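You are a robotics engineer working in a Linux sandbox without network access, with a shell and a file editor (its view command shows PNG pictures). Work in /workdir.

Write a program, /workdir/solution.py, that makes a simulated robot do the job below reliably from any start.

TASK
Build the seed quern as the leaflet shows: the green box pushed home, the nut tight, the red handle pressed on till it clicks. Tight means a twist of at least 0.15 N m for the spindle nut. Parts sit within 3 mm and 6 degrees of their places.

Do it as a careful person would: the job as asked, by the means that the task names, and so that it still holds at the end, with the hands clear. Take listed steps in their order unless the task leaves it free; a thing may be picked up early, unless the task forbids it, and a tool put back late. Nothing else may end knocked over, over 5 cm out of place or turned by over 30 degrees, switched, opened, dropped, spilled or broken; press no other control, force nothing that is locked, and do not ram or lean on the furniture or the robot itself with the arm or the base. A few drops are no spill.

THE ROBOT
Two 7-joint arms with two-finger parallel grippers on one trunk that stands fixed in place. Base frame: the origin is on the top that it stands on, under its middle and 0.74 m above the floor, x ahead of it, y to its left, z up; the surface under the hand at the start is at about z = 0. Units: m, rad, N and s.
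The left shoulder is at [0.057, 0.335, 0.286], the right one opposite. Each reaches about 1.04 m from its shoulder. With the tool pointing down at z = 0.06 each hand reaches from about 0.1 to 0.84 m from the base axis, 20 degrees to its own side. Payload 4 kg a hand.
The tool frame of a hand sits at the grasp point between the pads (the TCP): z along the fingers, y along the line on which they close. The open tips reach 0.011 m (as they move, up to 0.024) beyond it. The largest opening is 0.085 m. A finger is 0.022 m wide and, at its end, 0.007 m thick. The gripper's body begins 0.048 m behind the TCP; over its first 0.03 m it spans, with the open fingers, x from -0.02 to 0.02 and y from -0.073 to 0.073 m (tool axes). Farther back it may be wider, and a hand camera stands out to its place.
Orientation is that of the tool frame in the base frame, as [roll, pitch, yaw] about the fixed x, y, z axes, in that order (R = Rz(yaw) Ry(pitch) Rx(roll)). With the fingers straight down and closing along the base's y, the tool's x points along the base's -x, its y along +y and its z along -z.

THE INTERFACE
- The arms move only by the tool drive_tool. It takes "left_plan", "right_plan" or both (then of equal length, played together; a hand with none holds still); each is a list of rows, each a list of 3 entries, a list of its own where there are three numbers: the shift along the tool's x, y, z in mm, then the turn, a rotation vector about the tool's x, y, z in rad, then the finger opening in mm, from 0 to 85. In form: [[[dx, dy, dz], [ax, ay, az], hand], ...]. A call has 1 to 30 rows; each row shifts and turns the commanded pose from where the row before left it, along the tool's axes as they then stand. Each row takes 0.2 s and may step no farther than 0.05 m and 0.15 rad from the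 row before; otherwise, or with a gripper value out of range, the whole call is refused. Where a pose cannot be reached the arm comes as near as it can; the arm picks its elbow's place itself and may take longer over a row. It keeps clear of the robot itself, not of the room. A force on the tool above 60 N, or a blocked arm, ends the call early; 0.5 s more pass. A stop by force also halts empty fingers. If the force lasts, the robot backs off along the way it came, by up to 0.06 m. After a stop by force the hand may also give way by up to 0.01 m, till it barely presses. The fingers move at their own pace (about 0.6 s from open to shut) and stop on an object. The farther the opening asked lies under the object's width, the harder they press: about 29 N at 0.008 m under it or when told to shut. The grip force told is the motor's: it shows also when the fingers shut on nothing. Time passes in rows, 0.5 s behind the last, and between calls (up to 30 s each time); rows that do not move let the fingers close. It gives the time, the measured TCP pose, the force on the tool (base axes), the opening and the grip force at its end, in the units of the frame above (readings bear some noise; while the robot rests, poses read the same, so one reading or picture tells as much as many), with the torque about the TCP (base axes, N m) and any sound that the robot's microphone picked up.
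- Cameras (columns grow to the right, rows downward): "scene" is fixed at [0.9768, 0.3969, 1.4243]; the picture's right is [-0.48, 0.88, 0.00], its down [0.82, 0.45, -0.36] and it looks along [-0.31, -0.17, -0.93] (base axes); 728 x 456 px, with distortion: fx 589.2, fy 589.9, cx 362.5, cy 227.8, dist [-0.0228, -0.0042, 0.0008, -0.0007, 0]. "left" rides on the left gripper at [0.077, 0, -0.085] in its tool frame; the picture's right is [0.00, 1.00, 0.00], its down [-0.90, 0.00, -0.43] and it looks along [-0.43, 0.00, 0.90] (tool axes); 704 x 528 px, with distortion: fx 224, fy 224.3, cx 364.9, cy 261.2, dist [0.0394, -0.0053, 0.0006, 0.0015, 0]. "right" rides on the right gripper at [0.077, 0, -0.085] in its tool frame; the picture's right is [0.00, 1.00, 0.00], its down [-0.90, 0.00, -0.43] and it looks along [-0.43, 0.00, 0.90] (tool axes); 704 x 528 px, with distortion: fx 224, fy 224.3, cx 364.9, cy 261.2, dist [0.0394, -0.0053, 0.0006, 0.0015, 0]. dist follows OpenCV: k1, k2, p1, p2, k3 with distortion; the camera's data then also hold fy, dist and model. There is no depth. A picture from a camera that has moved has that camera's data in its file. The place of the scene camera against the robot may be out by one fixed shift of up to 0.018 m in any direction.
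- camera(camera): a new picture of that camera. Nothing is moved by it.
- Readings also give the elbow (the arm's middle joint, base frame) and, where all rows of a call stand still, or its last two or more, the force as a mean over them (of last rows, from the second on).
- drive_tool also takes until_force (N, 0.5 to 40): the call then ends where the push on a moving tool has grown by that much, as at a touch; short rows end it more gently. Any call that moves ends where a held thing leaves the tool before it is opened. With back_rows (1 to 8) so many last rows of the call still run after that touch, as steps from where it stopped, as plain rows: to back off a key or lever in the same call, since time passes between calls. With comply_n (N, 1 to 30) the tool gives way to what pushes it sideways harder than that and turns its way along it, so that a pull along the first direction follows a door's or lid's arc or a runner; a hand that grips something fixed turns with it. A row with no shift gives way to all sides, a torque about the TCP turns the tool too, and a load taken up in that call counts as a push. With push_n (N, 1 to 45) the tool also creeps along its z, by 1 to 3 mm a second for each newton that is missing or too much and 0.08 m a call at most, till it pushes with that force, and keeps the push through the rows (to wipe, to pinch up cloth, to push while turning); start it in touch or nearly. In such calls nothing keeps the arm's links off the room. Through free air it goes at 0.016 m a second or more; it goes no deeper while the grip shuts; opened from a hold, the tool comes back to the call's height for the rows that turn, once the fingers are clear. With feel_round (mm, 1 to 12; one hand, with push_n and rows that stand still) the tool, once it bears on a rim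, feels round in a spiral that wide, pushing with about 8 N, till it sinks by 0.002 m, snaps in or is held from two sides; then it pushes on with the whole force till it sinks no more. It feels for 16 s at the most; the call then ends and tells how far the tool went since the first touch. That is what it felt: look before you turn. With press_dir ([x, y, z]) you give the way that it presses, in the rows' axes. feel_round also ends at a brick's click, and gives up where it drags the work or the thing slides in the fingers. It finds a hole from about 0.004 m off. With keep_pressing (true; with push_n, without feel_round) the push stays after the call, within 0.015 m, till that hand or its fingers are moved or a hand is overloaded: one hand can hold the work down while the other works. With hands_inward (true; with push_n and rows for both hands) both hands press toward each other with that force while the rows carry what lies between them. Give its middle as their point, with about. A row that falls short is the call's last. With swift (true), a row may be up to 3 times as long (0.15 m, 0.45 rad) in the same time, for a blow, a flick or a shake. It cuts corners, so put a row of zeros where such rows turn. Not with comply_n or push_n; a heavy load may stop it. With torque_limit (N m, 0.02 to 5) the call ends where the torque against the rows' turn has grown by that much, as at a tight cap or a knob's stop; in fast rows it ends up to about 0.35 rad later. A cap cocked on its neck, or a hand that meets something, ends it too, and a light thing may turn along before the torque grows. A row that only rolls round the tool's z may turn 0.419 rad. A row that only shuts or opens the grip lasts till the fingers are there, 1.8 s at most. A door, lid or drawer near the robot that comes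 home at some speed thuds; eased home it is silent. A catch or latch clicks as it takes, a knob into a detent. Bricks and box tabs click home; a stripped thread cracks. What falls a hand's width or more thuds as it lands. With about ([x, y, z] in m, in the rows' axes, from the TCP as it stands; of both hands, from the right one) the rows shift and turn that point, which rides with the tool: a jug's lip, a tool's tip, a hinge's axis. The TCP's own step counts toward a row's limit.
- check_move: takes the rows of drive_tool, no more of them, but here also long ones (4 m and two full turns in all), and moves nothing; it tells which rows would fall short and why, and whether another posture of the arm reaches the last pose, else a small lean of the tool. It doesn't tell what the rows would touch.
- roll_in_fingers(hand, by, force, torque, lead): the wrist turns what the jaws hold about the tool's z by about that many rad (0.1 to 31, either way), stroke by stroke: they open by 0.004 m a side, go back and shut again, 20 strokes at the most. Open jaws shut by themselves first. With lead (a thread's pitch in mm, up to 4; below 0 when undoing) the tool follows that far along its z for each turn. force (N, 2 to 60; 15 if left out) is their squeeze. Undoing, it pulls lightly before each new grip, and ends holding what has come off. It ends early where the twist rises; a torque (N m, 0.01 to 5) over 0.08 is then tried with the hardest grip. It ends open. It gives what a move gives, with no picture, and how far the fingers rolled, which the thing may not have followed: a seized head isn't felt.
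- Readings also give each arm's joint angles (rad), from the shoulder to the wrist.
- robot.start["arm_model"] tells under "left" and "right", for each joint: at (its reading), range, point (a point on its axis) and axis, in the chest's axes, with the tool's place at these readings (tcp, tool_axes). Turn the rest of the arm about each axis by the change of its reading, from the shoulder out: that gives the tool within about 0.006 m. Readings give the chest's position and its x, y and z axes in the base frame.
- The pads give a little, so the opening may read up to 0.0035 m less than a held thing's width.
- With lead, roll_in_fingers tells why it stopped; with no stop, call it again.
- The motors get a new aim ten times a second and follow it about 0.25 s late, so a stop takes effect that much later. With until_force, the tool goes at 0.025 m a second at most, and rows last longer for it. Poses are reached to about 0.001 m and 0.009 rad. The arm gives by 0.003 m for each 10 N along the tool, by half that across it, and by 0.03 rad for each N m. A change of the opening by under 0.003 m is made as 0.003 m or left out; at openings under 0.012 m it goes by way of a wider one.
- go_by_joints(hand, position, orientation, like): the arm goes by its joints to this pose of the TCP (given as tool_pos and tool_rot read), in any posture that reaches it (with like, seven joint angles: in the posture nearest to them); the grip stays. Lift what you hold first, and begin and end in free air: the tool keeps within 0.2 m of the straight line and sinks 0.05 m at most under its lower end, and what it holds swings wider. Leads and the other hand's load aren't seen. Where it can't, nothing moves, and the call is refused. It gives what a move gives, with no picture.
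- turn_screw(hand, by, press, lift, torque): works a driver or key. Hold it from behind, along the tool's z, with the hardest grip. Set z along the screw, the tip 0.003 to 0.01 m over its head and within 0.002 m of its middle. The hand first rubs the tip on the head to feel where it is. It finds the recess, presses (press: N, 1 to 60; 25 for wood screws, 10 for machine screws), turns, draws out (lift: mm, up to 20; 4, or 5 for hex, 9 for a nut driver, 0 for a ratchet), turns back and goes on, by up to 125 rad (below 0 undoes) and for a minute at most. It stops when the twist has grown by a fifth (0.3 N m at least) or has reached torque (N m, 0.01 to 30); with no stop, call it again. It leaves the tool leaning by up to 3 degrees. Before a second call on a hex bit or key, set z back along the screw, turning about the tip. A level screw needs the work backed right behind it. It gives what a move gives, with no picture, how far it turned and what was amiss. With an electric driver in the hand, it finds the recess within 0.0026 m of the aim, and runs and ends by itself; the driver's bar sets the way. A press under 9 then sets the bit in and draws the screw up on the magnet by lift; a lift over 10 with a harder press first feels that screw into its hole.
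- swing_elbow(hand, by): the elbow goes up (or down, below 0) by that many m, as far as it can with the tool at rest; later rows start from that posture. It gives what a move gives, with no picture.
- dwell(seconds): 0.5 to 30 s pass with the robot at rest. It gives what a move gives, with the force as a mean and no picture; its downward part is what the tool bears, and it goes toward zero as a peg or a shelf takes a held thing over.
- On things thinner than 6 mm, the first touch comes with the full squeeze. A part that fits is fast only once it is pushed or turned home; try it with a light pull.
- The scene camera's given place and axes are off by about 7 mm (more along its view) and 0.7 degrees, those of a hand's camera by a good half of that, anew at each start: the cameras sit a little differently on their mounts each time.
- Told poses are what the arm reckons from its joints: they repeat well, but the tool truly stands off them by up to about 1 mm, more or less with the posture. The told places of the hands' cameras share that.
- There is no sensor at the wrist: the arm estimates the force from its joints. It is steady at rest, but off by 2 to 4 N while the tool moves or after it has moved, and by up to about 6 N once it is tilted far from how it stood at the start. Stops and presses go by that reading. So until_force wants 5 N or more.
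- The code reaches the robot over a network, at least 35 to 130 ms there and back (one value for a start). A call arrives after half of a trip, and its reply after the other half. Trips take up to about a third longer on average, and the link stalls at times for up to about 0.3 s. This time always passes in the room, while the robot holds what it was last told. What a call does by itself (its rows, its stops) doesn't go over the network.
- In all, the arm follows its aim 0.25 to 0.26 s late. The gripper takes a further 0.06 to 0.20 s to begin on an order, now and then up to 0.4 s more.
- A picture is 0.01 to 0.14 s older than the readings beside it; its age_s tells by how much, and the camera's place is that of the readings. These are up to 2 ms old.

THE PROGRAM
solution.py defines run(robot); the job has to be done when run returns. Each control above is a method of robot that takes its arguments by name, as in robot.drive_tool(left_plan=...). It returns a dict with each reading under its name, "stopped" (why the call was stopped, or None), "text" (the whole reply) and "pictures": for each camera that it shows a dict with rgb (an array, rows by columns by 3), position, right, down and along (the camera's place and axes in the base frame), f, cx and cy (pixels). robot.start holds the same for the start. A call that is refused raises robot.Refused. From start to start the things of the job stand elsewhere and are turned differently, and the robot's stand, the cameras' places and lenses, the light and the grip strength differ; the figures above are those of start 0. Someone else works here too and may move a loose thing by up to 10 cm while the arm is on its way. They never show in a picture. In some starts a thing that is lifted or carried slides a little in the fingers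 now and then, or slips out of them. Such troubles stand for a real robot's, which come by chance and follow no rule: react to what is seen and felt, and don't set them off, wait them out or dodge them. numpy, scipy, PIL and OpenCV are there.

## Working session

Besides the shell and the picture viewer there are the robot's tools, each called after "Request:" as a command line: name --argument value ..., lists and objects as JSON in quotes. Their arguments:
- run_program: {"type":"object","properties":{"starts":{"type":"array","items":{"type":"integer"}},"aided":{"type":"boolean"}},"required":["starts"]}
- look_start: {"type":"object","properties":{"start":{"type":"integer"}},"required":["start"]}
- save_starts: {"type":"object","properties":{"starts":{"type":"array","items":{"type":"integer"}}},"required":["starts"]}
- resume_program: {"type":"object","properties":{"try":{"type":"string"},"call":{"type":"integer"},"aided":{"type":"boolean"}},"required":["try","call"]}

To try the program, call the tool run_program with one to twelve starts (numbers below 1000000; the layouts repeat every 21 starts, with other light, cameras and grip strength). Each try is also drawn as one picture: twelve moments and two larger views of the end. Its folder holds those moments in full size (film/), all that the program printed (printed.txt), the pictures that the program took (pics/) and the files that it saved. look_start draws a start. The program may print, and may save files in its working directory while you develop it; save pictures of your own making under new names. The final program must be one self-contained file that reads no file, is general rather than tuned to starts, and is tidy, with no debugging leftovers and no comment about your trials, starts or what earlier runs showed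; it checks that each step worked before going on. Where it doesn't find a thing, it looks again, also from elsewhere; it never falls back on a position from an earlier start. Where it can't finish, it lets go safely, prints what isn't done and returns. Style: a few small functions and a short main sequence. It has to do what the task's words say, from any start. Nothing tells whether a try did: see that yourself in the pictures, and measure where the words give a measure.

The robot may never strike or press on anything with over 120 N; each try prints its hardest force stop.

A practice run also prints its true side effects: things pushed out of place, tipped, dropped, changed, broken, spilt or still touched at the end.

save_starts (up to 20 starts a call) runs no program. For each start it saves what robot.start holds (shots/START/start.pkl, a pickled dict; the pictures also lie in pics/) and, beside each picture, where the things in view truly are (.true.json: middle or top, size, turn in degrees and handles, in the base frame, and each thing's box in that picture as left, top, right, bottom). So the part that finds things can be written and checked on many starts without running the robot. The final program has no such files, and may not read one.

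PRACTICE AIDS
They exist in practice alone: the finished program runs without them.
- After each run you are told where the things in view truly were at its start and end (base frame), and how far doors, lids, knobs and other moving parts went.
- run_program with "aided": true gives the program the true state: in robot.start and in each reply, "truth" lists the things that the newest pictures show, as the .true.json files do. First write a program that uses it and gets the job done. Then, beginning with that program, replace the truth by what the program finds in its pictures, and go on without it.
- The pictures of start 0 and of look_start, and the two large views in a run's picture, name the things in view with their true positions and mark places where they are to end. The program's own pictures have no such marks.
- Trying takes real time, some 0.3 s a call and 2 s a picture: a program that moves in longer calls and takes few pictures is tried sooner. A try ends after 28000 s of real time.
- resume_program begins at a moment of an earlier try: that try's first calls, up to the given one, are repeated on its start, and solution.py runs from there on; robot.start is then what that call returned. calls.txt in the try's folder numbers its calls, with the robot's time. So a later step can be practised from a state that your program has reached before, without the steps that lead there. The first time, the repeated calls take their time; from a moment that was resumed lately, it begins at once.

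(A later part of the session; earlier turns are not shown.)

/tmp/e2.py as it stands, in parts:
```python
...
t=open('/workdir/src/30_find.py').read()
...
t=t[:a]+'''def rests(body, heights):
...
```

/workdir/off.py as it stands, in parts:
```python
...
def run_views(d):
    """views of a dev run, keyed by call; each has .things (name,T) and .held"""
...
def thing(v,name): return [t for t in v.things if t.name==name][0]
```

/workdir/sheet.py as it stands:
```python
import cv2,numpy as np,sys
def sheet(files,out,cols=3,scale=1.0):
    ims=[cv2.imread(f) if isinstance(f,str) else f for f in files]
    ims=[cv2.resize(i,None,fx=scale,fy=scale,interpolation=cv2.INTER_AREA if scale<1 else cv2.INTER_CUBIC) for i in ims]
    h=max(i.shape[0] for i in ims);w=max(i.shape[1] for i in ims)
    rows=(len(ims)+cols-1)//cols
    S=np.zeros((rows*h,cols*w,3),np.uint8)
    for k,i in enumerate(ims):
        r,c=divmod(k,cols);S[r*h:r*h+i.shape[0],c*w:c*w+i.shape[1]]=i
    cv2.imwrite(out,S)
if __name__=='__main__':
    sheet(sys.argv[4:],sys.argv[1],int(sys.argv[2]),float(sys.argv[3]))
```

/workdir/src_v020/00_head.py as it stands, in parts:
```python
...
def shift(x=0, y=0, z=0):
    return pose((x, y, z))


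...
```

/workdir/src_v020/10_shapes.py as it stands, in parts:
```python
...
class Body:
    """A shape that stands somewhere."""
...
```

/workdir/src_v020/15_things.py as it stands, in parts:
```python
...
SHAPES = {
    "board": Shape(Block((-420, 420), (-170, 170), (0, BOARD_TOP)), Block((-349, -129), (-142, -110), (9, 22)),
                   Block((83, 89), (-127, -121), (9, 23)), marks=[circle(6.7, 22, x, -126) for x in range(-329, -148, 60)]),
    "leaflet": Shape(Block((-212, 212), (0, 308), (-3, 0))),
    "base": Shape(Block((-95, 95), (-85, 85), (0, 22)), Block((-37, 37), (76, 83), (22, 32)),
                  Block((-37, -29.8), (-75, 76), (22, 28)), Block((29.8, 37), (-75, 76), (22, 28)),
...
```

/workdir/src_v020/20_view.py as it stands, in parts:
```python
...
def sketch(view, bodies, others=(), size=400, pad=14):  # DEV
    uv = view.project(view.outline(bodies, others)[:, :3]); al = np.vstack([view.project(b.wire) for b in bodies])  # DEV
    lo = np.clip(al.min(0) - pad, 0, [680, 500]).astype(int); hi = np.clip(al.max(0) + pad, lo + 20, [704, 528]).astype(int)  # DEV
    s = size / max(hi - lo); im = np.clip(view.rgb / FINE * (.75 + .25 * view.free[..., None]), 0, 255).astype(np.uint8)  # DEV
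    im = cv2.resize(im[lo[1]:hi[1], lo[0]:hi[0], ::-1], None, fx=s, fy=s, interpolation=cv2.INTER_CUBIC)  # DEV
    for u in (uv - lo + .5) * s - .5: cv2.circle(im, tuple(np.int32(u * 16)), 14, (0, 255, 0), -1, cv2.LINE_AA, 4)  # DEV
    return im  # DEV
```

View /workdir/v/s.png

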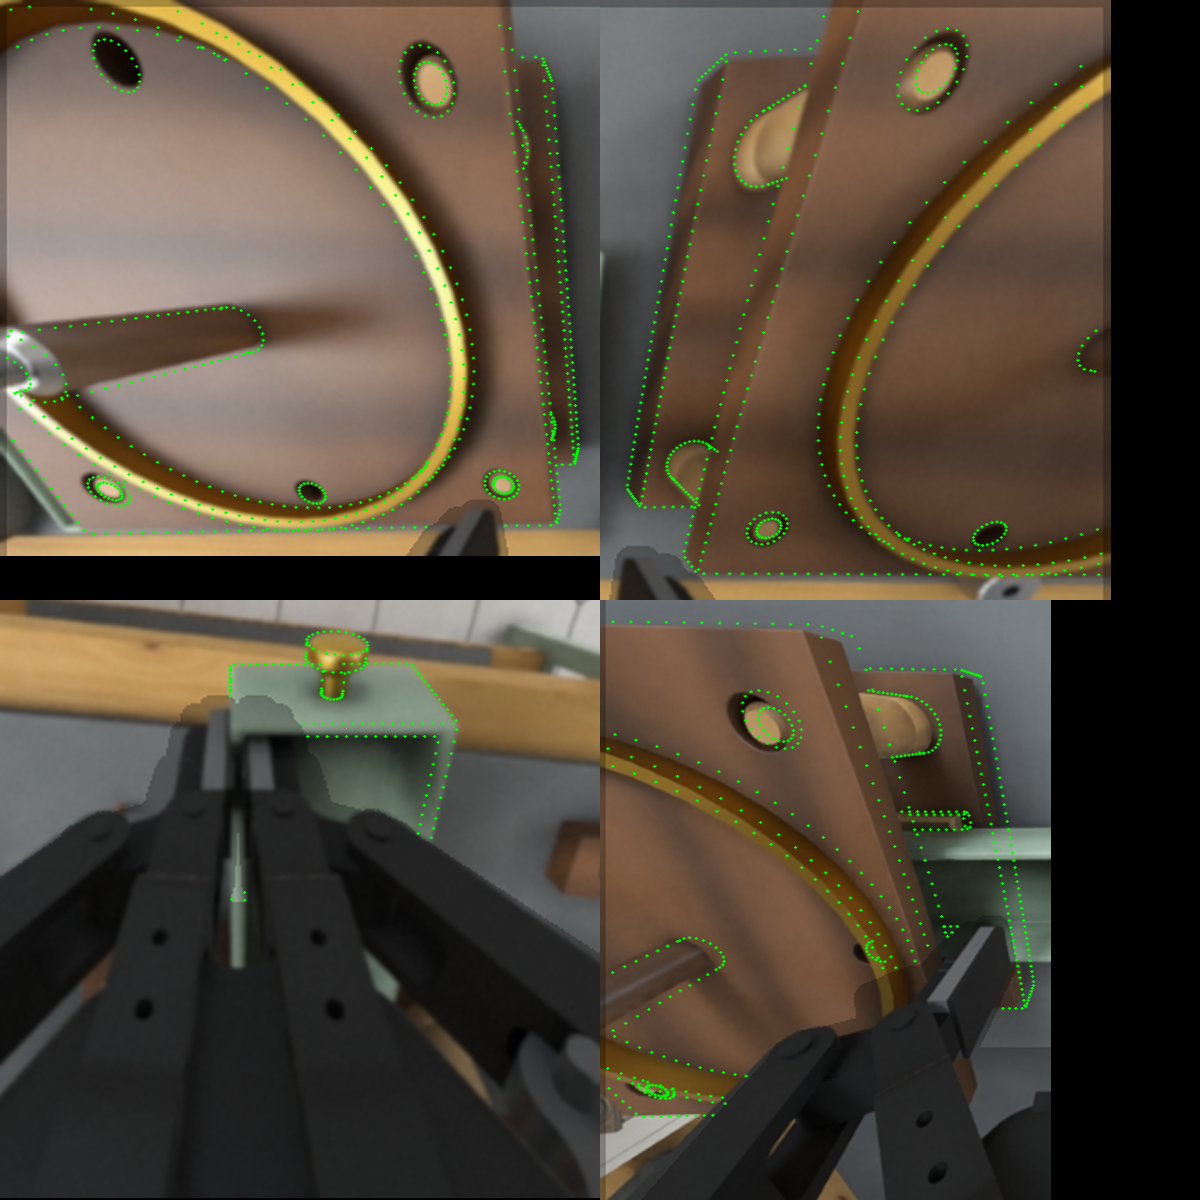

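```bash
cd /workdir && grep -n "confirm" -B1 runs/0{19,20}_*/log.txt | grep -v '^--' | sed 's/.*start\([0-9]*\)\/log.txt.[0-9]*.[0-9\/]* /\1 /' | paste - - | awk '{print}' | grep -v pillar | sed 's/confirm//' | awk '{k=$7; a[k]=a[k] "\n" $0} END{for(k in a) print a[k]}' | cut -c1-120 | head -150
```

```text
44 quern 0.76 [0.2,0.0,0.1] -0.03	44  runner 0.77 [0.3,-0.2,-0.1] [-0.0,0.0,0.4]
51 quern 0.7 [-0.2,-0.4,0.2] 0.04	51  runner 0.74 [0.8,0.3,-0.1] [0.0,0.0,0.3]
56 quern 0.7 [0.6,0.3,0.4] 0.45	56  runner 0.74 [0.0,-1.3,0.1] [-0.0,-0.0,0.6]
58 quern 0.71 [0.2,0.1,-0.0] 0.0	58  runner 0.76 [0.8,-0.4,-0.1] [0.0,-0.0,-0.1]
63 quern 0.74 [-0.0,0.2,0.4] -0.03	63  runner 0.76 [0.2,-0.3,0.1] [-0.0,0.0,-0.0]
64 quern 0.75 [0.3,-0.1,0.1] -0.04	64  runner 0.78 [-0.4,0.3,0.1] [-0.0,-0.0,-0.1]
69 quern 0.72 [-0.1,-0.3,0.3] 0.02	69  runner 0.76 [-0.0,-0.0,0.0] [-0.0,-0.0,0.2]
71 quern 0.75 [-0.1,-0.4,0.3] 0.04	71  runner 0.75 [-0.2,0.5,0.1] [-0.0,-0.0,-1.7]
73 quern 0.71 [0.3,-0.1,-0.1] -0.07	73  runner 0.75 [0.3,0.3,-0.1] [-0.0,-0.0,0.2]
74 quern 0.72 [0.1,-0.2,0.3] -0.03	74  runner 0.75 [-0.2,0.4,0.0] [-0.0,0.0,-0.0]
75 quern 0.74 [-0.1,0.1,0.4] -0.07	75  runner 0.75 [0.1,0.5,-0.1] [-0.0,-0.0,-0.2]
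78 quern 0.75 [-0.0,-0.1,0.2] -0.0	78  runner 0.78 [-0.3,0.5,0.0] [0.0,0.0,0.1]
65 quern 0.77 [-0.1,-0.4,0.1] 0.02	65  runner 0.78 [0.4,0.6,0.1] [0.0,-0.0,-0.5]
66 quern 0.75 [0.3,-0.4,0.1] 0.06	66  runner 0.79 [0.4,-0.1,0.6] [-0.0,-0.0,-0.0]
68 quern 0.72 [0.2,-0.1,0.4] 0.01	68  runner 0.78 [0.1,-0.2,0.1] [0.0,-0.0,0.1]
70 quern 0.76 [-0.2,-0.4,0.1] -0.03	70  runner 0.77 [-0.3,0.4,0.1] [0.0,-0.0,-0.1]
72 quern 0.75 [0.2,0.1,0.3] -0.04	72  runner 0.77 [-0.5,0.1,0.0] [0.0,0.0,0.1]
77 quern 0.77 [0.2,-0.0,0.3] -0.03	77  runner 0.77 [0.8,-0.1,0.0] [-0.0,-0.0,0.2]
80 quern 0.76 [-0.4,-0.1,0.8] 0.07	80  runner 0.75 [0.3,-0.6,0.5] [0.0,0.0,-0.3]
81 quern 0.78 [-0.3,-0.1,0.3] 0.0	81  runner 0.79 [0.4,-0.2,0.2] [0.0,-0.0,0.1]
83 quern 0.74 [-0.0,0.1,0.1] 0.02	83  runner 0.75 [0.6,0.1,0.0] [-0.0,-0.0,0.0]
84 quern 0.75 [0.2,-0.3,0.8] -0.01	84  runner 0.77 [0.0,0.2,0.2] [0.0,-0.0,0.4]
92 quern 0.79 [-0.1,-0.2,0.2] 0.01	92  runner 0.77 [-0.2,0.4,0.1] [0.0,-0.0,-0.1]
96 quern 0.71 [0.2,0.3,0.8] -0.07	96  runner 0.74 [-0.3,0.4,-0.1] [0.0,-0.0,-0.1]

44 quern 0.77 [0.2,-0.3,0.1] 0.01	44  bed stone 0.66 [0.1,-0.1,0.3] [-0.0,0.0,0.0]
51 quern 0.71 [-0.2,-0.5,0.1] -0.0	51  bed stone 0.64 [-0.4,0.5,0.8] [0.0,0.0,-0.0]
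56 quern 0.73 [0.2,-0.0,0.3] 0.08	56  bed stone 0.62 [-0.2,0.4,0.5] [-0.0,0.0,0.0]
58 quern 0.76 [0.2,0.1,0.1] -0.05	58  bed stone 0.67 [-0.0,-0.1,0.9] [-0.0,0.0,-0.0]
63 quern 0.75 [0.3,0.3,0.4] -0.09	63  bed stone 0.61 [-0.5,0.1,0.4] [-0.0,0.0,0.0]
64 quern 0.79 [-0.1,0.0,0.4] 0.01	64  bed stone 0.69 [-0.5,0.2,0.5] [0.0,0.0,0.0]
69 quern 0.74 [-0.0,0.1,0.4] -0.03	69  bed stone 0.68 [-0.2,0.5,0.4] [0.0,0.0,0.0]
71 quern 0.77 [0.1,-0.2,0.4] 0.04	71  bed stone 0.68 [0.1,0.4,0.5] [0.0,0.0,-0.0]
73 quern 0.76 [0.1,-0.2,-0.1] 0.04	73  bed stone 0.67 [0.1,0.4,0.7] [0.0,0.0,-0.0]
74 quern 0.74 [-0.1,-0.1,0.2] -0.01	74  bed stone 0.66 [-0.1,0.5,0.5] [-0.0,0.0,-0.0]
75 quern 0.74 [0.1,-0.2,0.4] -0.05	75  bed stone 0.68 [-0.5,-0.1,0.9] [-0.0,0.0,0.0]
78 quern 0.77 [0.2,0.1,0.4] 0.02	78  bed stone 0.64 [-0.1,0.2,0.4] [-0.0,0.0,-0.0]
65 quern 0.77 [0.3,-0.4,0.2] 0.03	65  bed stone 0.65 [-0.7,-0.3,0.2] [0.0,0.0,0.0]
66 quern 0.43 [1.7,-2.0,0.7] 0.55	66  bed stone 0.22 [0.6,0.0,-0.3] [-0.0,-0.0,0.0]
66 quern 0.78 [0.2,1.1,-2.4] -1.07	66  bed stone 0.67 [0.4,-0.2,0.5] [-0.0,0.0,-0.0]
68 quern 0.75 [-0.1,-0.1,0.4] -0.04	68  bed stone 0.62 [0.0,0.4,1.1] [0.0,0.0,0.0]
70 quern 0.55 [-0.3,-2.5,0.5] -0.9	70  bed stone 0.49 [-1.4,-1.4,2.2] [0.0,0.0,0.0]
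70 quern 0.76 [0.1,0.0,0.1] 0.0	70  bed stone 0.65 [0.1,0.0,0.4] [0.0,0.0,0.0]
72 quern 0.75 [0.1,0.0,0.3] -0.05	72  bed stone 0.68 [-0.0,0.6,0.4] [-0.0,0.0,0.0]
77 quern 0.77 [-0.1,0.3,-0.1] 0.02	77  bed stone 0.65 [-0.3,0.5,0.4] [-0.0,0.0,0.0]
80 quern 0.78 [-0.3,-0.2,0.5] 0.03	80  bed stone 0.61 [-0.3,0.2,0.3] [0.0,0.0,-0.0]
81 quern 0.77 [0.1,-0.2,0.1] -0.06	81  bed stone 0.67 [-0.2,0.5,0.4] [-0.0,0.0,0.0]
83 quern 0.74 [-0.2,-0.2,0.1] 0.01	83  bed stone 0.64 [0.0,0.4,0.5] [0.0,0.0,-0.0]
84 quern 0.75 [0.3,-0.1,0.3] -0.0	84  bed stone 0.59 [0.0,0.4,0.4] [-0.0,0.0,-0.0]
92 quern 0.79 [0.1,-0.1,-0.1] -0.03	92  bed stone 0.7 [0.1,0.4,0.4] [0.0,0.0,-0.0]
96 quern 0.72 [0.3,-0.0,0.4] -0.02	96  bed stone 0.64 [0.7,0.0,1.0] [0.0,0.0,-0.0]

56 lowered [-0.0,0.7,0.4] [-1.1, -0.6, 1.2]	56  deck 0.77 [0.2,0.4,0.2] [-0.0,0.0,-0.2]

44 quern 0.74 [0.0,-0.1,0.2] -0.04	44  hopper 0.72 [-0.2,-0.5,-0.3] [0.0,0.0,0.0]
51 quern 0.69 [-0.1,-0.3,0.4] -0.09	51  hopper 0.7 [0.1,0.3,-0.9] [0.0,0.0,-0.0]
56 quern 0.75 [0.2,-0.2,0.3] 0.02	56  hopper 0.72 [-0.0,0.0,-0.8] [0.0,0.0,0.0]
58 quern 0.75 [0.2,0.2,0.2] 0.01	58  hopper 0.72 [0.3,0.1,-1.5] [-0.0,-0.0,0.0]
63 quern 0.74 [0.5,0.0,0.6] -0.06	63  hopper 0.73 [-0.3,-0.6,-0.6] [-0.0,0.0,0.0]
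64 quern 0.78 [-0.1,0.1,0.2] -0.02	64  hopper 0.78 [0.3,-0.2,-0.5] [0.0,0.0,0.0]
69 quern 0.75 [-0.0,-0.2,0.6] 0.0	69  hopper 0.72 [0.2,0.2,-0.6] [0.0,0.0,-0.0]
71 quern 0.76 [0.4,-0.2,0.7] -0.04	71  hopper 0.73 [0.5,0.2,-0.8] [0.0,0.0,0.0]
73 quern 0.73 [0.3,-0.2,0.3] 0.0	73  hopper 0.71 [0.1,0.2,-1.0] [0.0,0.0,0.0]
74 quern 0.74 [0.3,-0.3,0.3] 0.0	74  hopper 0.73 [0.3,-0.3,-0.5] [0.0,0.0,-0.0]
75 quern 0.74 [0.3,0.2,0.2] -0.1	75  hopper 0.67 [-0.1,-0.1,-1.3] [0.0,-0.0,0.0]
78 quern 0.77 [-0.0,-0.1,0.3] -0.06	78  hopper 0.76 [0.1,-0.2,-0.4] [0.0,0.0,0.0]
65 quern 0.76 [0.3,-0.4,0.2] 0.08	65  hopper 0.74 [0.5,-0.1,-0.4] [0.0,0.0,0.0]
66 quern 0.79 [-0.3,-0.0,0.1] -0.07	66  hopper 0.74 [-0.1,-0.0,-1.4] [0.0,-0.0,0.0]
68 quern 0.75 [-0.0,0.1,0.2] -0.01	68  hopper 0.73 [0.4,-0.5,-1.1] [-0.0,-0.0,0.0]
70 quern 0.76 [0.1,-0.1,0.1] 0.07	70  hopper 0.77 [-0.0,0.0,-0.7] [0.0,0.0,-0.0]
72 quern 0.76 [0.0,0.1,0.0] -0.0	72  hopper 0.74 [0.1,-0.6,-0.3] [0.0,0.0,0.0]
77 quern 0.77 [0.2,-0.1,0.3] -0.03	77  hopper 0.75 [0.3,0.1,-0.7] [0.0,0.0,-0.0]
80 quern 0.75 [-0.1,-0.1,0.2] 0.06	80  hopper 0.71 [0.4,0.3,-0.8] [0.0,0.0,-0.0]
81 quern 0.76 [0.1,-0.3,0.5] -0.03	81  hopper 0.75 [0.3,0.2,-0.7] [0.0,0.0,0.0]
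83 quern 0.77 [0.1,-0.2,0.2] 0.09	83  hopper 0.74 [0.1,0.6,-0.8] [0.0,0.0,-0.0]
84 quern 0.73 [0.3,-0.1,0.5] -0.02	84  hopper 0.73 [0.1,0.4,-0.8] [0.0,0.0,-0.0]
92 quern 0.78 [-0.0,-0.2,0.4] 0.01	92  hopper 0.75 [0.2,-0.3,-0.5] [0.0,0.0,-0.0]
96 quern 0.76 [-0.2,-0.0,0.6] -0.11	96  hopper 0.7 [0.4,0.4,-1.8] [0.0,-0.0,0.0]

44 quern 0.8 [0.1,0.4,0.1] -0.67	44  nut 0.7 [0.1,0.2,-0.2] [0.0,0.0,0.0]
51 quern 0.75 [0.1,-0.6,0.3] -0.41	51  nut 0.59 [-0.6,0.5,-0.4] [0.0,0.0,-0.0]
56 quern 0.76 [-0.7,-0.2,0.5] -0.91	56  nut 0.61 [0.3,-0.4,-0.0] [-0.0,0.0,-0.0]
58 quern 0.8 [-0.5,-0.9,0.1] -0.24	58  nut 0.65 [0.2,-0.1,0.6] [0.0,-0.0,0.0]
63 quern 0.76 [-0.3,-0.6,-0.1] -0.65	63  nut 0.58 [-0.5,0.3,-0.2] [-0.0,-0.0,-0.0]
64 quern 0.78 [0.0,-0.4,-0.0] -0.22	64  nut 0.69 [-0.2,0.6,-0.4] [0.0,0.0,-0.0]
69 quern 0.77 [-0.6,-0.2,0.4] -0.31	69  nut 0.55 [0.0,0.2,-0.2] [0.0,-0.0,-0.0]
71 quern 0.75 [-0.3,-0.5,0.1] -0.23	71  nut 0.54 [0.0,0.3,0.1] [0.0,-0.0,0.0]
73 quern 0.78 [-0.4,-0.2,0.3] -0.39	73  nut 0.48 [0.2,0.1,-0.0] [-0.0,0.0,-0.0]
74 quern 0.8 [0.1,-0.4,-0.1] -0.38	74  nut 0.65 [-0.3,0.6,-0.4] [-0.0,-0.0,-0.0]
75 quern 0.79 [-0.5,-0.3,0.2] -0.25	75  nut 0.66 [0.2,0.3,-0.0] [-0.0,-0.0,-0.0]
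78 quern 0.82 [0.3,-0.6,0.2] -0.21	78  nut 0.69 [-0.4,0.4,-0.2] [-0.0,-0.0,0.0]
65 quern 0.81 [-0.1,0.7,0.1] -0.26	65  nut 0.67 [-0.1,0.3,-0.2] [0.0,0.0,0.0]
66 quern 0.81 [-0.2,-0.0,0.0] -0.38	66  nut 0.7 [-0.1,-0.1,0.2] [-0.0,-0.0,0.0]
68 quern 0.78 [-0.4,-0.7,0.1] -0.74	68  nut 0.58 [0.2,0.1,0.0] [0.0,-0.0,-0.0]
70 quern 0.82 [-0.2,0.7,0.4] -0.38	70  nut 0.6 [0.3,-0.1,-0.2] [-0.0,-0.0,0.0]
72 quern 0.76 [-0.2,-0.3,-0.0] -0.22	72  nut 0.68 [-0.5,0.3,-0.1] [-0.0,-0.0,0.0]
77 quern 0.83 [0.3,-0.3,0.3] -0.38	77  nut 0.62 [0.5,0.3,-0.7] [-0.0,0.0,0.0]
80 quern 0.79 [0.4,-0.0,0.5] -0.33	80  nut 0.66 [-0.2,0.5,-0.4] [-0.0,-0.0,-0.0]
81 quern 0.83 [-0.5,0.1,0.3] -0.63	81  nut 0.66 [0.0,0.4,-0.2] [0.0,-0.0,-0.0]
83 quern 0.78 [-0.6,0.2,0.0] -0.22	83  nut 0.58 [0.3,0.1,-0.2] [0.0,-0.0,-0.0]
84 quern 0.82 [-0.3,-0.2,0.2] -0.7	84  nut 0.6 [0.4,0.0,-0.5] [-0.0,0.0,0.0]
92 quern 0.81 [0.3,0.0,0.4] -0.23	92  nut 0.65 [-0.1,0.4,-0.0] [0.0,0.0,0.0]
96 quern 0.78 [0.0,-0.4,0.6] -0.15	96  nut 0.61 [0.5,0.1,0.0] [-0.0,0.0,-0.0]

58 lowered [-0.0,0.2,-0.2] [-0.3, -0.9, 0.4]	58  deck 0.74 [-0.1,-0.1,0.2] [0.0,0.0,0.2]

44 quern 0.69 [0.2,-0.1,0.7] 0.21	44  deck 0.73 [-0.1,-0.1,-0.1] [-0.0,0.0,-0.3]
51 quern 0.66 [0.3,-0.4,-0.3] -0.04	51  deck 0.73 [0.0,0.8,0.4] [-0.0,-0.0,-0.1]
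63 quern 0.66 [0.3,-0.0,-0.2] 0.15	63  deck 0.72 [-0.0,0.2,-0.1] [-0.0,-0.0,-0.0]
64 quern 0.66 [-0.1,-0.6,0.3] 0.04	64  deck 0.74 [-0.1,1.0,0.3] [-0.0,-0.0,-0.1]
69 quern 0.67 [-0.3,0.2,0.5] -0.1	69  deck 0.74 [0.1,0.2,0.2] [-0.0,0.0,0.0]
71 quern 0.65 [-0.3,0.1,0.4] -0.07	71  deck 0.71 [0.8,0.4,0.2] [-0.0,-0.0,0.1]
73 quern 0.69 [-0.2,-0.1,0.2] -0.07	73  deck 0.75 [-0.0,-0.1,-0.1] [0.0,0.0,-0.1]
74 quern 0.6 [-0.5,0.8,0.0] 0.13	74  deck 0.74 [0.2,-0.6,0.1] [0.0,-0.0,0.0]
75 quern 0.6 [-0.1,-0.0,0.6] 0.18	75  deck 0.75 [0.4,0.6,-0.5] [0.0,0.0,-0.2]
78 quern 0.73 [-0.2,-0.3,0.4] 0.09	78  deck 0.76 [0.5,0.6,0.0] [-0.0,-0.0,-0.0]
65 quern 0.58 [-1.9,0.3,0.1] 0.03	65  deck 0.77 [2.2,-0.1,0.3] [-0.0,0.0,-0.0]
66 quern 0.68 [-0.1,-0.5,0.0] -0.02	66  deck 0.78 [0.0,0.8,-0.1] [-0.0,-0.0,0.1]
68 quern 0.61 [-0.4,-0.1,0.1] 0.15	68  deck 0.75 [0.9,0.2,0.6] [-0.0,-0.0,-0.2]
70 quern 0.71 [0.2,-0.3,0.7] 0.23	70  deck 0.75 [0.4,0.6,-0.2] [-0.0,-0.0,0.1]
72 quern 0.7 [0.1,-0.4,0.2] 0.04	72  deck 0.74 [0.4,0.1,-0.0] [-0.0,-0.0,-0.3]
77 quern 0.7 [-0.0,-0.2,-0.2] -0.02	77  deck 0.76 [0.4,0.5,0.3] [0.0,0.0,0.1]
80 quern 0.71 [0.3,-0.1,0.2] 0.13	80  deck 0.74 [-0.1,0.1,0.2] [-0.0,-0.0,-0.1]
81 quern 0.69 [0.1,-0.1,0.7] -0.0	81  deck 0.73 [-0.1,0.6,-0.1] [-0.0,-0.0,0.0]
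83 quern 0.57 [0.0,-0.0,0.0] 0.0	83  deck 0.77 [-0.2,0.5,0.1] [0.0,-0.0,0.0]
84 quern 0.66 [-0.2,0.0,0.6] 0.17	84  deck 0.74 [0.0,0.6,-0.2] [-0.0,-0.0,-0.0]
92 quern 0.71 [-0.4,0.2,0.2] 0.09	92  deck 0.75 [0.5,-0.2,0.0] [-0.0,0.0,-0.1]
96 quern 0.53 [0.0,0.0,-0.0] 0.0	96  deck 0.77 [0.3,0.5,-0.9] [0.0,-0.0,0.0]

44 quern 0.72 [0.3,0.1,0.1] -0.05	44  handle 0.54 [0.2,0.3,-0.5] [-0.0,0.0,0.0]
51 quern 0.71 [-0.1,-0.4,-0.1] 0.02	51  handle 0.47 [-0.3,-0.4,-0.5] [0.0,0.0,0.0]
56 quern 0.77 [-0.2,0.3,-0.0] 0.03	56  handle 0.56 [0.1,0.3,-0.3] [0.0,0.0,-0.0]
58 quern 0.72 [0.2,0.3,0.7] -0.01	58  handle 0.56 [0.1,0.1,-0.4] [0.0,0.0,0.0]
63 quern 0.71 [-0.1,-0.2,-0.1] 0.07	63  handle 0.53 [0.0,-0.4,0.4] [0.0,-0.0,0.0]
64 quern 0.73 [-0.2,0.2,-0.4] -0.13	64  handle 0.53 [0.2,-0.3,-0.1] [0.0,0.0,0.0]
69 quern 0.74 [0.4,-0.3,0.3] 0.02	69  handle 0.4 [-0.3,0.3,0.1] [-0.0,-0.0,-0.0]
73 quern 0.74 [0.3,0.2,-0.0] -0.07	73  handle 0.52 [0.6,0.1,-0.4] [0.0,0.0,0.0]
74 quern 0.77 [-0.1,0.4,0.0] -0.07	74  handle 0.58 [0.2,-0.1,-0.4] [0.0,0.0,0.0]
75 quern 0.7 [0.4,-0.2,0.9] 0.11	75  handle 0.5 [-0.1,-0.1,-0.7] [-0.0,0.0,-0.0]
78 quern 0.77 [0.1,-0.1,-0.1] -0.0	78  handle 0.45 [-0.1,0.2,-0.3] [0.0,0.0,-0.0]
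65 quern 0.76 [0.6,0.1,-0.0] -0.04	65  handle 0.53 [0.2,0.1,-0.3] [-0.0,0.0,-0.0]
66 quern 0.78 [0.2,-0.4,0.3] -0.03	66  handle 0.42 [0.1,0.1,-0.2] [0.0,0.0,-0.0]
68 quern 0.76 [0.4,0.1,0.2] 0.05	68  handle 0.54 [-0.1,-0.0,-0.6] [-0.0,0.0,0.0]
70 quern 0.77 [0.2,0.1,0.1] -0.03	70  handle 0.38 [-0.2,0.4,-0.3] [-0.0,-0.0,-0.0]
72 quern 0.74 [0.1,-0.1,-0.2] -0.08	72  handle 0.53 [-0.2,0.6,0.1] [0.0,-0.0,-0.0]
77 quern 0.74 [-0.0,-0.4,0.1] 0.09	77  handle 0.55 [0.1,-0.3,-0.3] [0.0,0.0,0.0]
80 quern 0.74 [0.5,-0.1,0.1] 0.04	80  handle 0.46 [-0.2,0.0,-0.6] [-0.0,-0.0,0.0]
81 quern 0.73 [0.5,-0.1,0.2] 0.02	81  handle 0.54 [0.1,-0.2,0.0] [0.0,-0.0,0.0]
83 quern 0.76 [0.2,-0.0,0.3] 0.09	83  handle 0.55 [0.1,0.0,-0.6] [0.0,0.0,0.0]
```

```bash
cd /workdir && for s in 66 70; do grep -B9 -A12 "bed stone does not sit" runs/020_start$s/log.txt | cut -c1-200; echo; done
```

```text
432/215 held bed stone 0.71 [0.71,0.59,0.46,0.19,0.14,0.49,0.71,0.18,0.71,0.7] [0.05,-0.0,-0.07] free [0.09,-0.12,-0.17] [-0.4,0.2,-0.3] gap 25.9
432/215 quern 0.77 [-0.2,1.5,0.2] 0.04
435/218 held bed stone 0.69 [0.69,0.55,0.44,0.2,0.11,0.48,0.43,0.35,0.69,0.68] [0.03,-0.0,-0.04] free [0.05,-0.12,-0.1] [-0.5,0.1,-0.3] gap 25.9
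435/218 quern 0.8 [0.1,-0.0,-0.0] 0.01
437/219 above [-0.4,-0.1,66.9] tilt 0.23
443/220 short right stopped in row 24 (right hand): the force on the tool changed by as mu [-0.5,0.2,-1.4] [0.1,-0.2,0.1] [0.354, 0.684, -0.478, 1.508, 0.339, 1.044, -0.192]
443/220 lowered [-0.5,-0.5,0.4] [1.8, -0.6, -3.2]
445/223 quern 0.43 [1.7,-2.0,0.7] 0.55
445/223 confirm bed stone 0.22 [0.6,0.0,-0.3] [-0.0,-0.0,0.0]
445/223 TROUBLE the bed stone does not sit at its place
494/246 found quern 0.48 [-0.6,0.5,0.0] -0.9 1
511/253 spotted 0.65 <bed stone [472.9, -28.6, 99.1] yaw 0.3 tilt 0.0>
522/257 examined [0.59,0.55] <bed stone [472.4, -28.7, 98.4] yaw -3.4 tilt 0.0> moved [-0.4,-0.1,-0.7]
522/257 STEP bed stone
522/257 grasp left <tool [473.0, -29.0, 152.0] yaw 158 lean 0> width 26 opening 50 cost 4.2
534/262 examined [0.55,0.65] <bed stone [472.4, -29.8, 99.6] yaw -3.7 tilt 0.0> moved [-0.6,-0.3,-0.0]
534/262 grasp left <tool [472.0, -30.0, 152.0] yaw 146 lean 0> width 26 opening 50 cost 4.1
537/264 take left 0.55 [-0.0,-0.4,-0.3]
542/268 held bed stone 0.54 [0.64,0.64,0.58,0.24,0.21,0.64,0.5,0.25,0.63,0.61] [-0.11,0.89,0.02] free [0.1,0.75,-0.13] [-0.3,-3.1,-1.1] gap 25.9
544/270 held bed stone 0.49 [0.62,0.62,0.52,0.19,0.25,0.62,0.45,0.06,0.63,0.59] [-0.09,0.14,0.03] free [-0.02,-0.32,0.31] [-0.8,-2.5,0.0] gap 25.9
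544/270 SLID
544/270 quern 0.58 [1.5,-1.3,-0.3] 0.93

430/223 held bed stone 0.57 [0.57,0.49,0.5,0.17,0.13,0.57,0.57,0.13,0.58,0.57] [0.01,-0.02,-0.03] free [0.08,-0.14,-0.14] [-0.5,-0.1,-0.0] gap 25.6
430/223 quern 0.77 [-0.1,1.1,-0.1] -0.15
433/226 held bed stone 0.64 [0.64,0.54,0.53,0.19,0.16,0.64,0.64,0.31,0.66,0.64] [0.03,-0.0,-0.02] free [0.09,-0.14,-0.1] [-0.5,0.0,-0.1] gap 25.6
433/226 quern 0.78 [0.0,-0.0,-0.0] -0.01
435/227 above [0.3,0.1,67.1] tilt 0.1
440/228 short left stopped in row 24 (left hand): the force on the tool changed by as muc [0.1,-0.7,-1.7] [-0.0,0.2,0.0] [0.45, 0.688, -0.433, 1.487, 0.319, 1.038, -0.272]
440/228 lowered [0.6,0.4,0.7] [1.0, -1.6, -2.1]
443/231 quern 0.55 [-0.3,-2.5,0.5] -0.9
443/231 confirm bed stone 0.49 [-1.4,-1.4,2.2] [0.0,0.0,0.0]
443/231 TROUBLE the bed stone does not sit at its place
490/254 found quern 0.52 [-0.2,0.1,-0.0] 0.5 1
506/261 spotted 0.65 <bed stone [451.7, -9.7, 99.5] yaw 2.4 tilt 0.0>
517/265 examined [0.63,0.59] <bed stone [451.5, -9.0, 99.4] yaw 3.3 tilt 0.0> moved [-0.2,0.7,-0.1]
517/265 STEP bed stone
522/269 examined [0.58,0.63] <bed stone [451.5, -8.9, 99.2] yaw 3.4 tilt 0.0> moved [-0.1,1.4,-0.7]
522/269 quern 0.63 [0.0,0.2,0.6] 0.01
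522/269 grasp right <tool [452.0, -9.0, 151.0] yaw -135 lean 0> width 26 opening 50 cost 3.6
528/273 examined [0.63,0.56] <bed stone [451.7, -8.9, 99.3] yaw 4.3 tilt 0.0> moved [0.2,0.0,0.2]
528/273 grasp right <tool [452.0, -9.0, 151.0] yaw -134 lean 0> width 26 opening 50 cost 3.6
531/275 take right 0.61 [0.0,-0.6,0.3]
536/279 held bed stone 0.64 [0.68,0.68,0.58,0.21,0.13,0.51,0.68,0.38,0.66,0.68] [0.21,0.52,0.07] free [0.05,0.47,1.08] [0.5,1.7,-0.7] gap 26.0
538/281 held bed stone 0.62 [0.65,0.57,0.57,0.2,0.11,0.48,0.65,0.12,0.64,0.64] [0.1,0.09,0.04] free [-0.16,-0.02,1.04] [0.3,1.7,-0.8] gap 26.0
```

```bash
cd /workdir && python3 - <<'E'
from off import *
fs=[]
for d,cs in (('020_start66',(223,255,257)),('020_start70',(231,263,265))):
    V=run_views(d)
    for c in cs:
        if c not in V.calls: c=min(V.calls,key=lambda k:abs(k-c))
        v=V[c]; b=[t for t in v.things if t.name in('base','deck','pillar','box')]
        deck=thing(v,'deck'); bed=Body(SHAPES['bed stone'],deck.T@shift(z=12),'bed')
        print(d,c,fmt(deck),fmt(thing(v,'base')))
        cv2.imwrite(f'v/a{d}{c}.png',sketch(v,b+[bed],[],560)); fs.append(f'v/a{d}{c}.png')
import os; os.system('python3 sheet.py v/s.png 3 1 '+' '.join(fs))
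E
awk '$1>=219 && $1<=223' runs/020_start66/replies.txt | cut -c1-420; awk '$1>=227 && $1<=231' runs/020_start70/replies.txt | cut -c1-420
```

```text
020_start66 223 <deck [466.6, -26.1, 80.7] yaw -177.5 tilt 0.0> <base [466.5, -26.9, 8.8] yaw -177.6 tilt 0.0>
020_start66 255 <deck [467.7, -27.7, 81.4] yaw -177.9 tilt 0.0> <base [467.7, -28.4, 9.5] yaw -177.9 tilt 0.0>
020_start66 257 <deck [467.7, -27.7, 81.4] yaw -177.9 tilt 0.0> <base [467.7, -28.4, 9.5] yaw -177.9 tilt 0.0>
020_start70 231 <deck [452.6, -5.5, 81.0] yaw 89.7 tilt 0.0> <base [452.3, -6.1, 9.2] yaw 89.6 tilt 0.0>
020_start70 263 <deck [452.1, -7.9, 81.5] yaw 89.3 tilt 0.0> <base [451.7, -8.5, 9.7] yaw 89.2 tilt 0.0>
020_start70 265 <deck [452.1, -7.9, 81.5] yaw 89.3 tilt 0.0> <base [451.7, -8.5, 9.7] yaw 89.2 tilt 0.0>
219 drive_tool {'right_plan': 3} t: 437.0 | tool_pos: [0.4661,-0.026,0.2116] | tool_rot: [-3.138,0.01,0.721] | ft_force: [0.9,-2.0,-6.0] | moment: [0.2,0.22,0.02] | finger_gap: 0.0259 | grasp_force: 27.4 | joint angles: [0.339,0.613,-0.513,1.403,0.3,1.215,-0.161] | elbow: [0.2881,-0.2562,0.632]
220 drive_tool {'right_plan': 24, 'until_force': 8} t: 442.6 | tool_pos: [0.466,-0.0264,0.1451] | tool_rot: [-3.138,0.01,0.721] | ft_force: [1.8,-0.6,-3.2] | moment: [0.02,0.36,0.07] | finger_gap: 0.0259 | grasp_force: 26.5 | joint angles: [0.354,0.684,-0.478,1.508,0.339,1.044,-0.192] | elbow: [0.3091,-0.244,0.6139] | stopped in row 24 (right hand): the force on the tool changed by as much as was asked; the commanded
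221 drive_tool {'right_plan': 1} t: 444.0 | tool_pos: [0.4661,-0.0264,0.1455] | tool_rot: [-3.138,0.01,0.721] | ft_force: [-0.1,-2.4,0.0] | mean force: [1.1,-1.78,-1.14] | moment: [0.27,0.02,-0.01] | finger_gap: 0.0378 | grasp_force: 0.3 | joint angles: [0.354,0.684,-0.476,1.508,0.339,1.044,-0.192] | elbow: [0.3091,-0.244,0.6139]
222 drive_tool {'right_plan': 4} t: 445.4 | tool_pos: [0.4668,-0.0256,0.1902] | tool_rot: [-3.138,0.01,0.721] | ft_force: [-0.2,-0.8,-0.8] | moment: [0.02,0.0,-0.1] | finger_gap: 0.0378 | grasp_force: 0.0 | joint angles: [0.349,0.634,-0.494,1.438,0.305,1.159,-0.164] | elbow: [0.2941,-0.2521,0.6271]
223 camera {'camera': 'right'} 
227 drive_tool {'left_plan': 3} t: 434.7 | tool_pos: [0.4528,-0.0055,0.2115] | tool_rot: [-3.136,0.004,-0.69] | ft_force: [1.3,-0.6,-2.9] | moment: [0.18,0.01,0.24] | finger_gap: 0.0256 | grasp_force: 35.7 | joint angles: [0.454,0.613,-0.436,1.381,0.267,1.21,-0.227] | elbow: [0.2778,0.23,0.632]
228 drive_tool {'left_plan': 24, 'until_force': 8} t: 440.5 | tool_pos: [0.453,-0.005,0.1451] | tool_rot: [-3.138,0.0,-0.688] | ft_force: [1.0,-1.6,-2.1] | moment: [0.31,-0.17,0.05] | finger_gap: 0.026 | grasp_force: 36.6 | joint angles: [0.45,0.688,-0.433,1.487,0.319,1.038,-0.272] | elbow: [0.3009,0.2199,0.613] | stopped in row 24 (left hand): the force on the tool changed by as much as was asked; the commanded pose
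229 drive_tool {'left_plan': 1} t: 441.5 | tool_pos: [0.4529,-0.0054,0.1453] | tool_rot: [-3.138,0.0,-0.688] | ft_force: [0.1,-1.9,1.5] | mean force: [0.21,-1.85,0.56] | moment: [0.34,-0.11,0.05] | finger_gap: 0.0384 | grasp_force: 0.0 | joint angles: [0.45,0.688,-0.433,1.485,0.318,1.04,-0.272] | elbow: [0.3009,0.2199,0.613]
230 drive_tool {'left_plan': 5} t: 443.0 | tool_pos: [0.4524,-0.0059,0.1898] | tool_rot: [-3.138,0.002,-0.688] | ft_force: [0.9,-0.8,-0.9] | moment: [0.12,0.16,-0.08] | finger_gap: 0.0384 | grasp_force: 0.2 | joint angles: [0.447,0.637,-0.449,1.419,0.288,1.152,-0.248] | elbow: [0.2861,0.228,0.6258]
231 camera {'camera': 'left'} 
```

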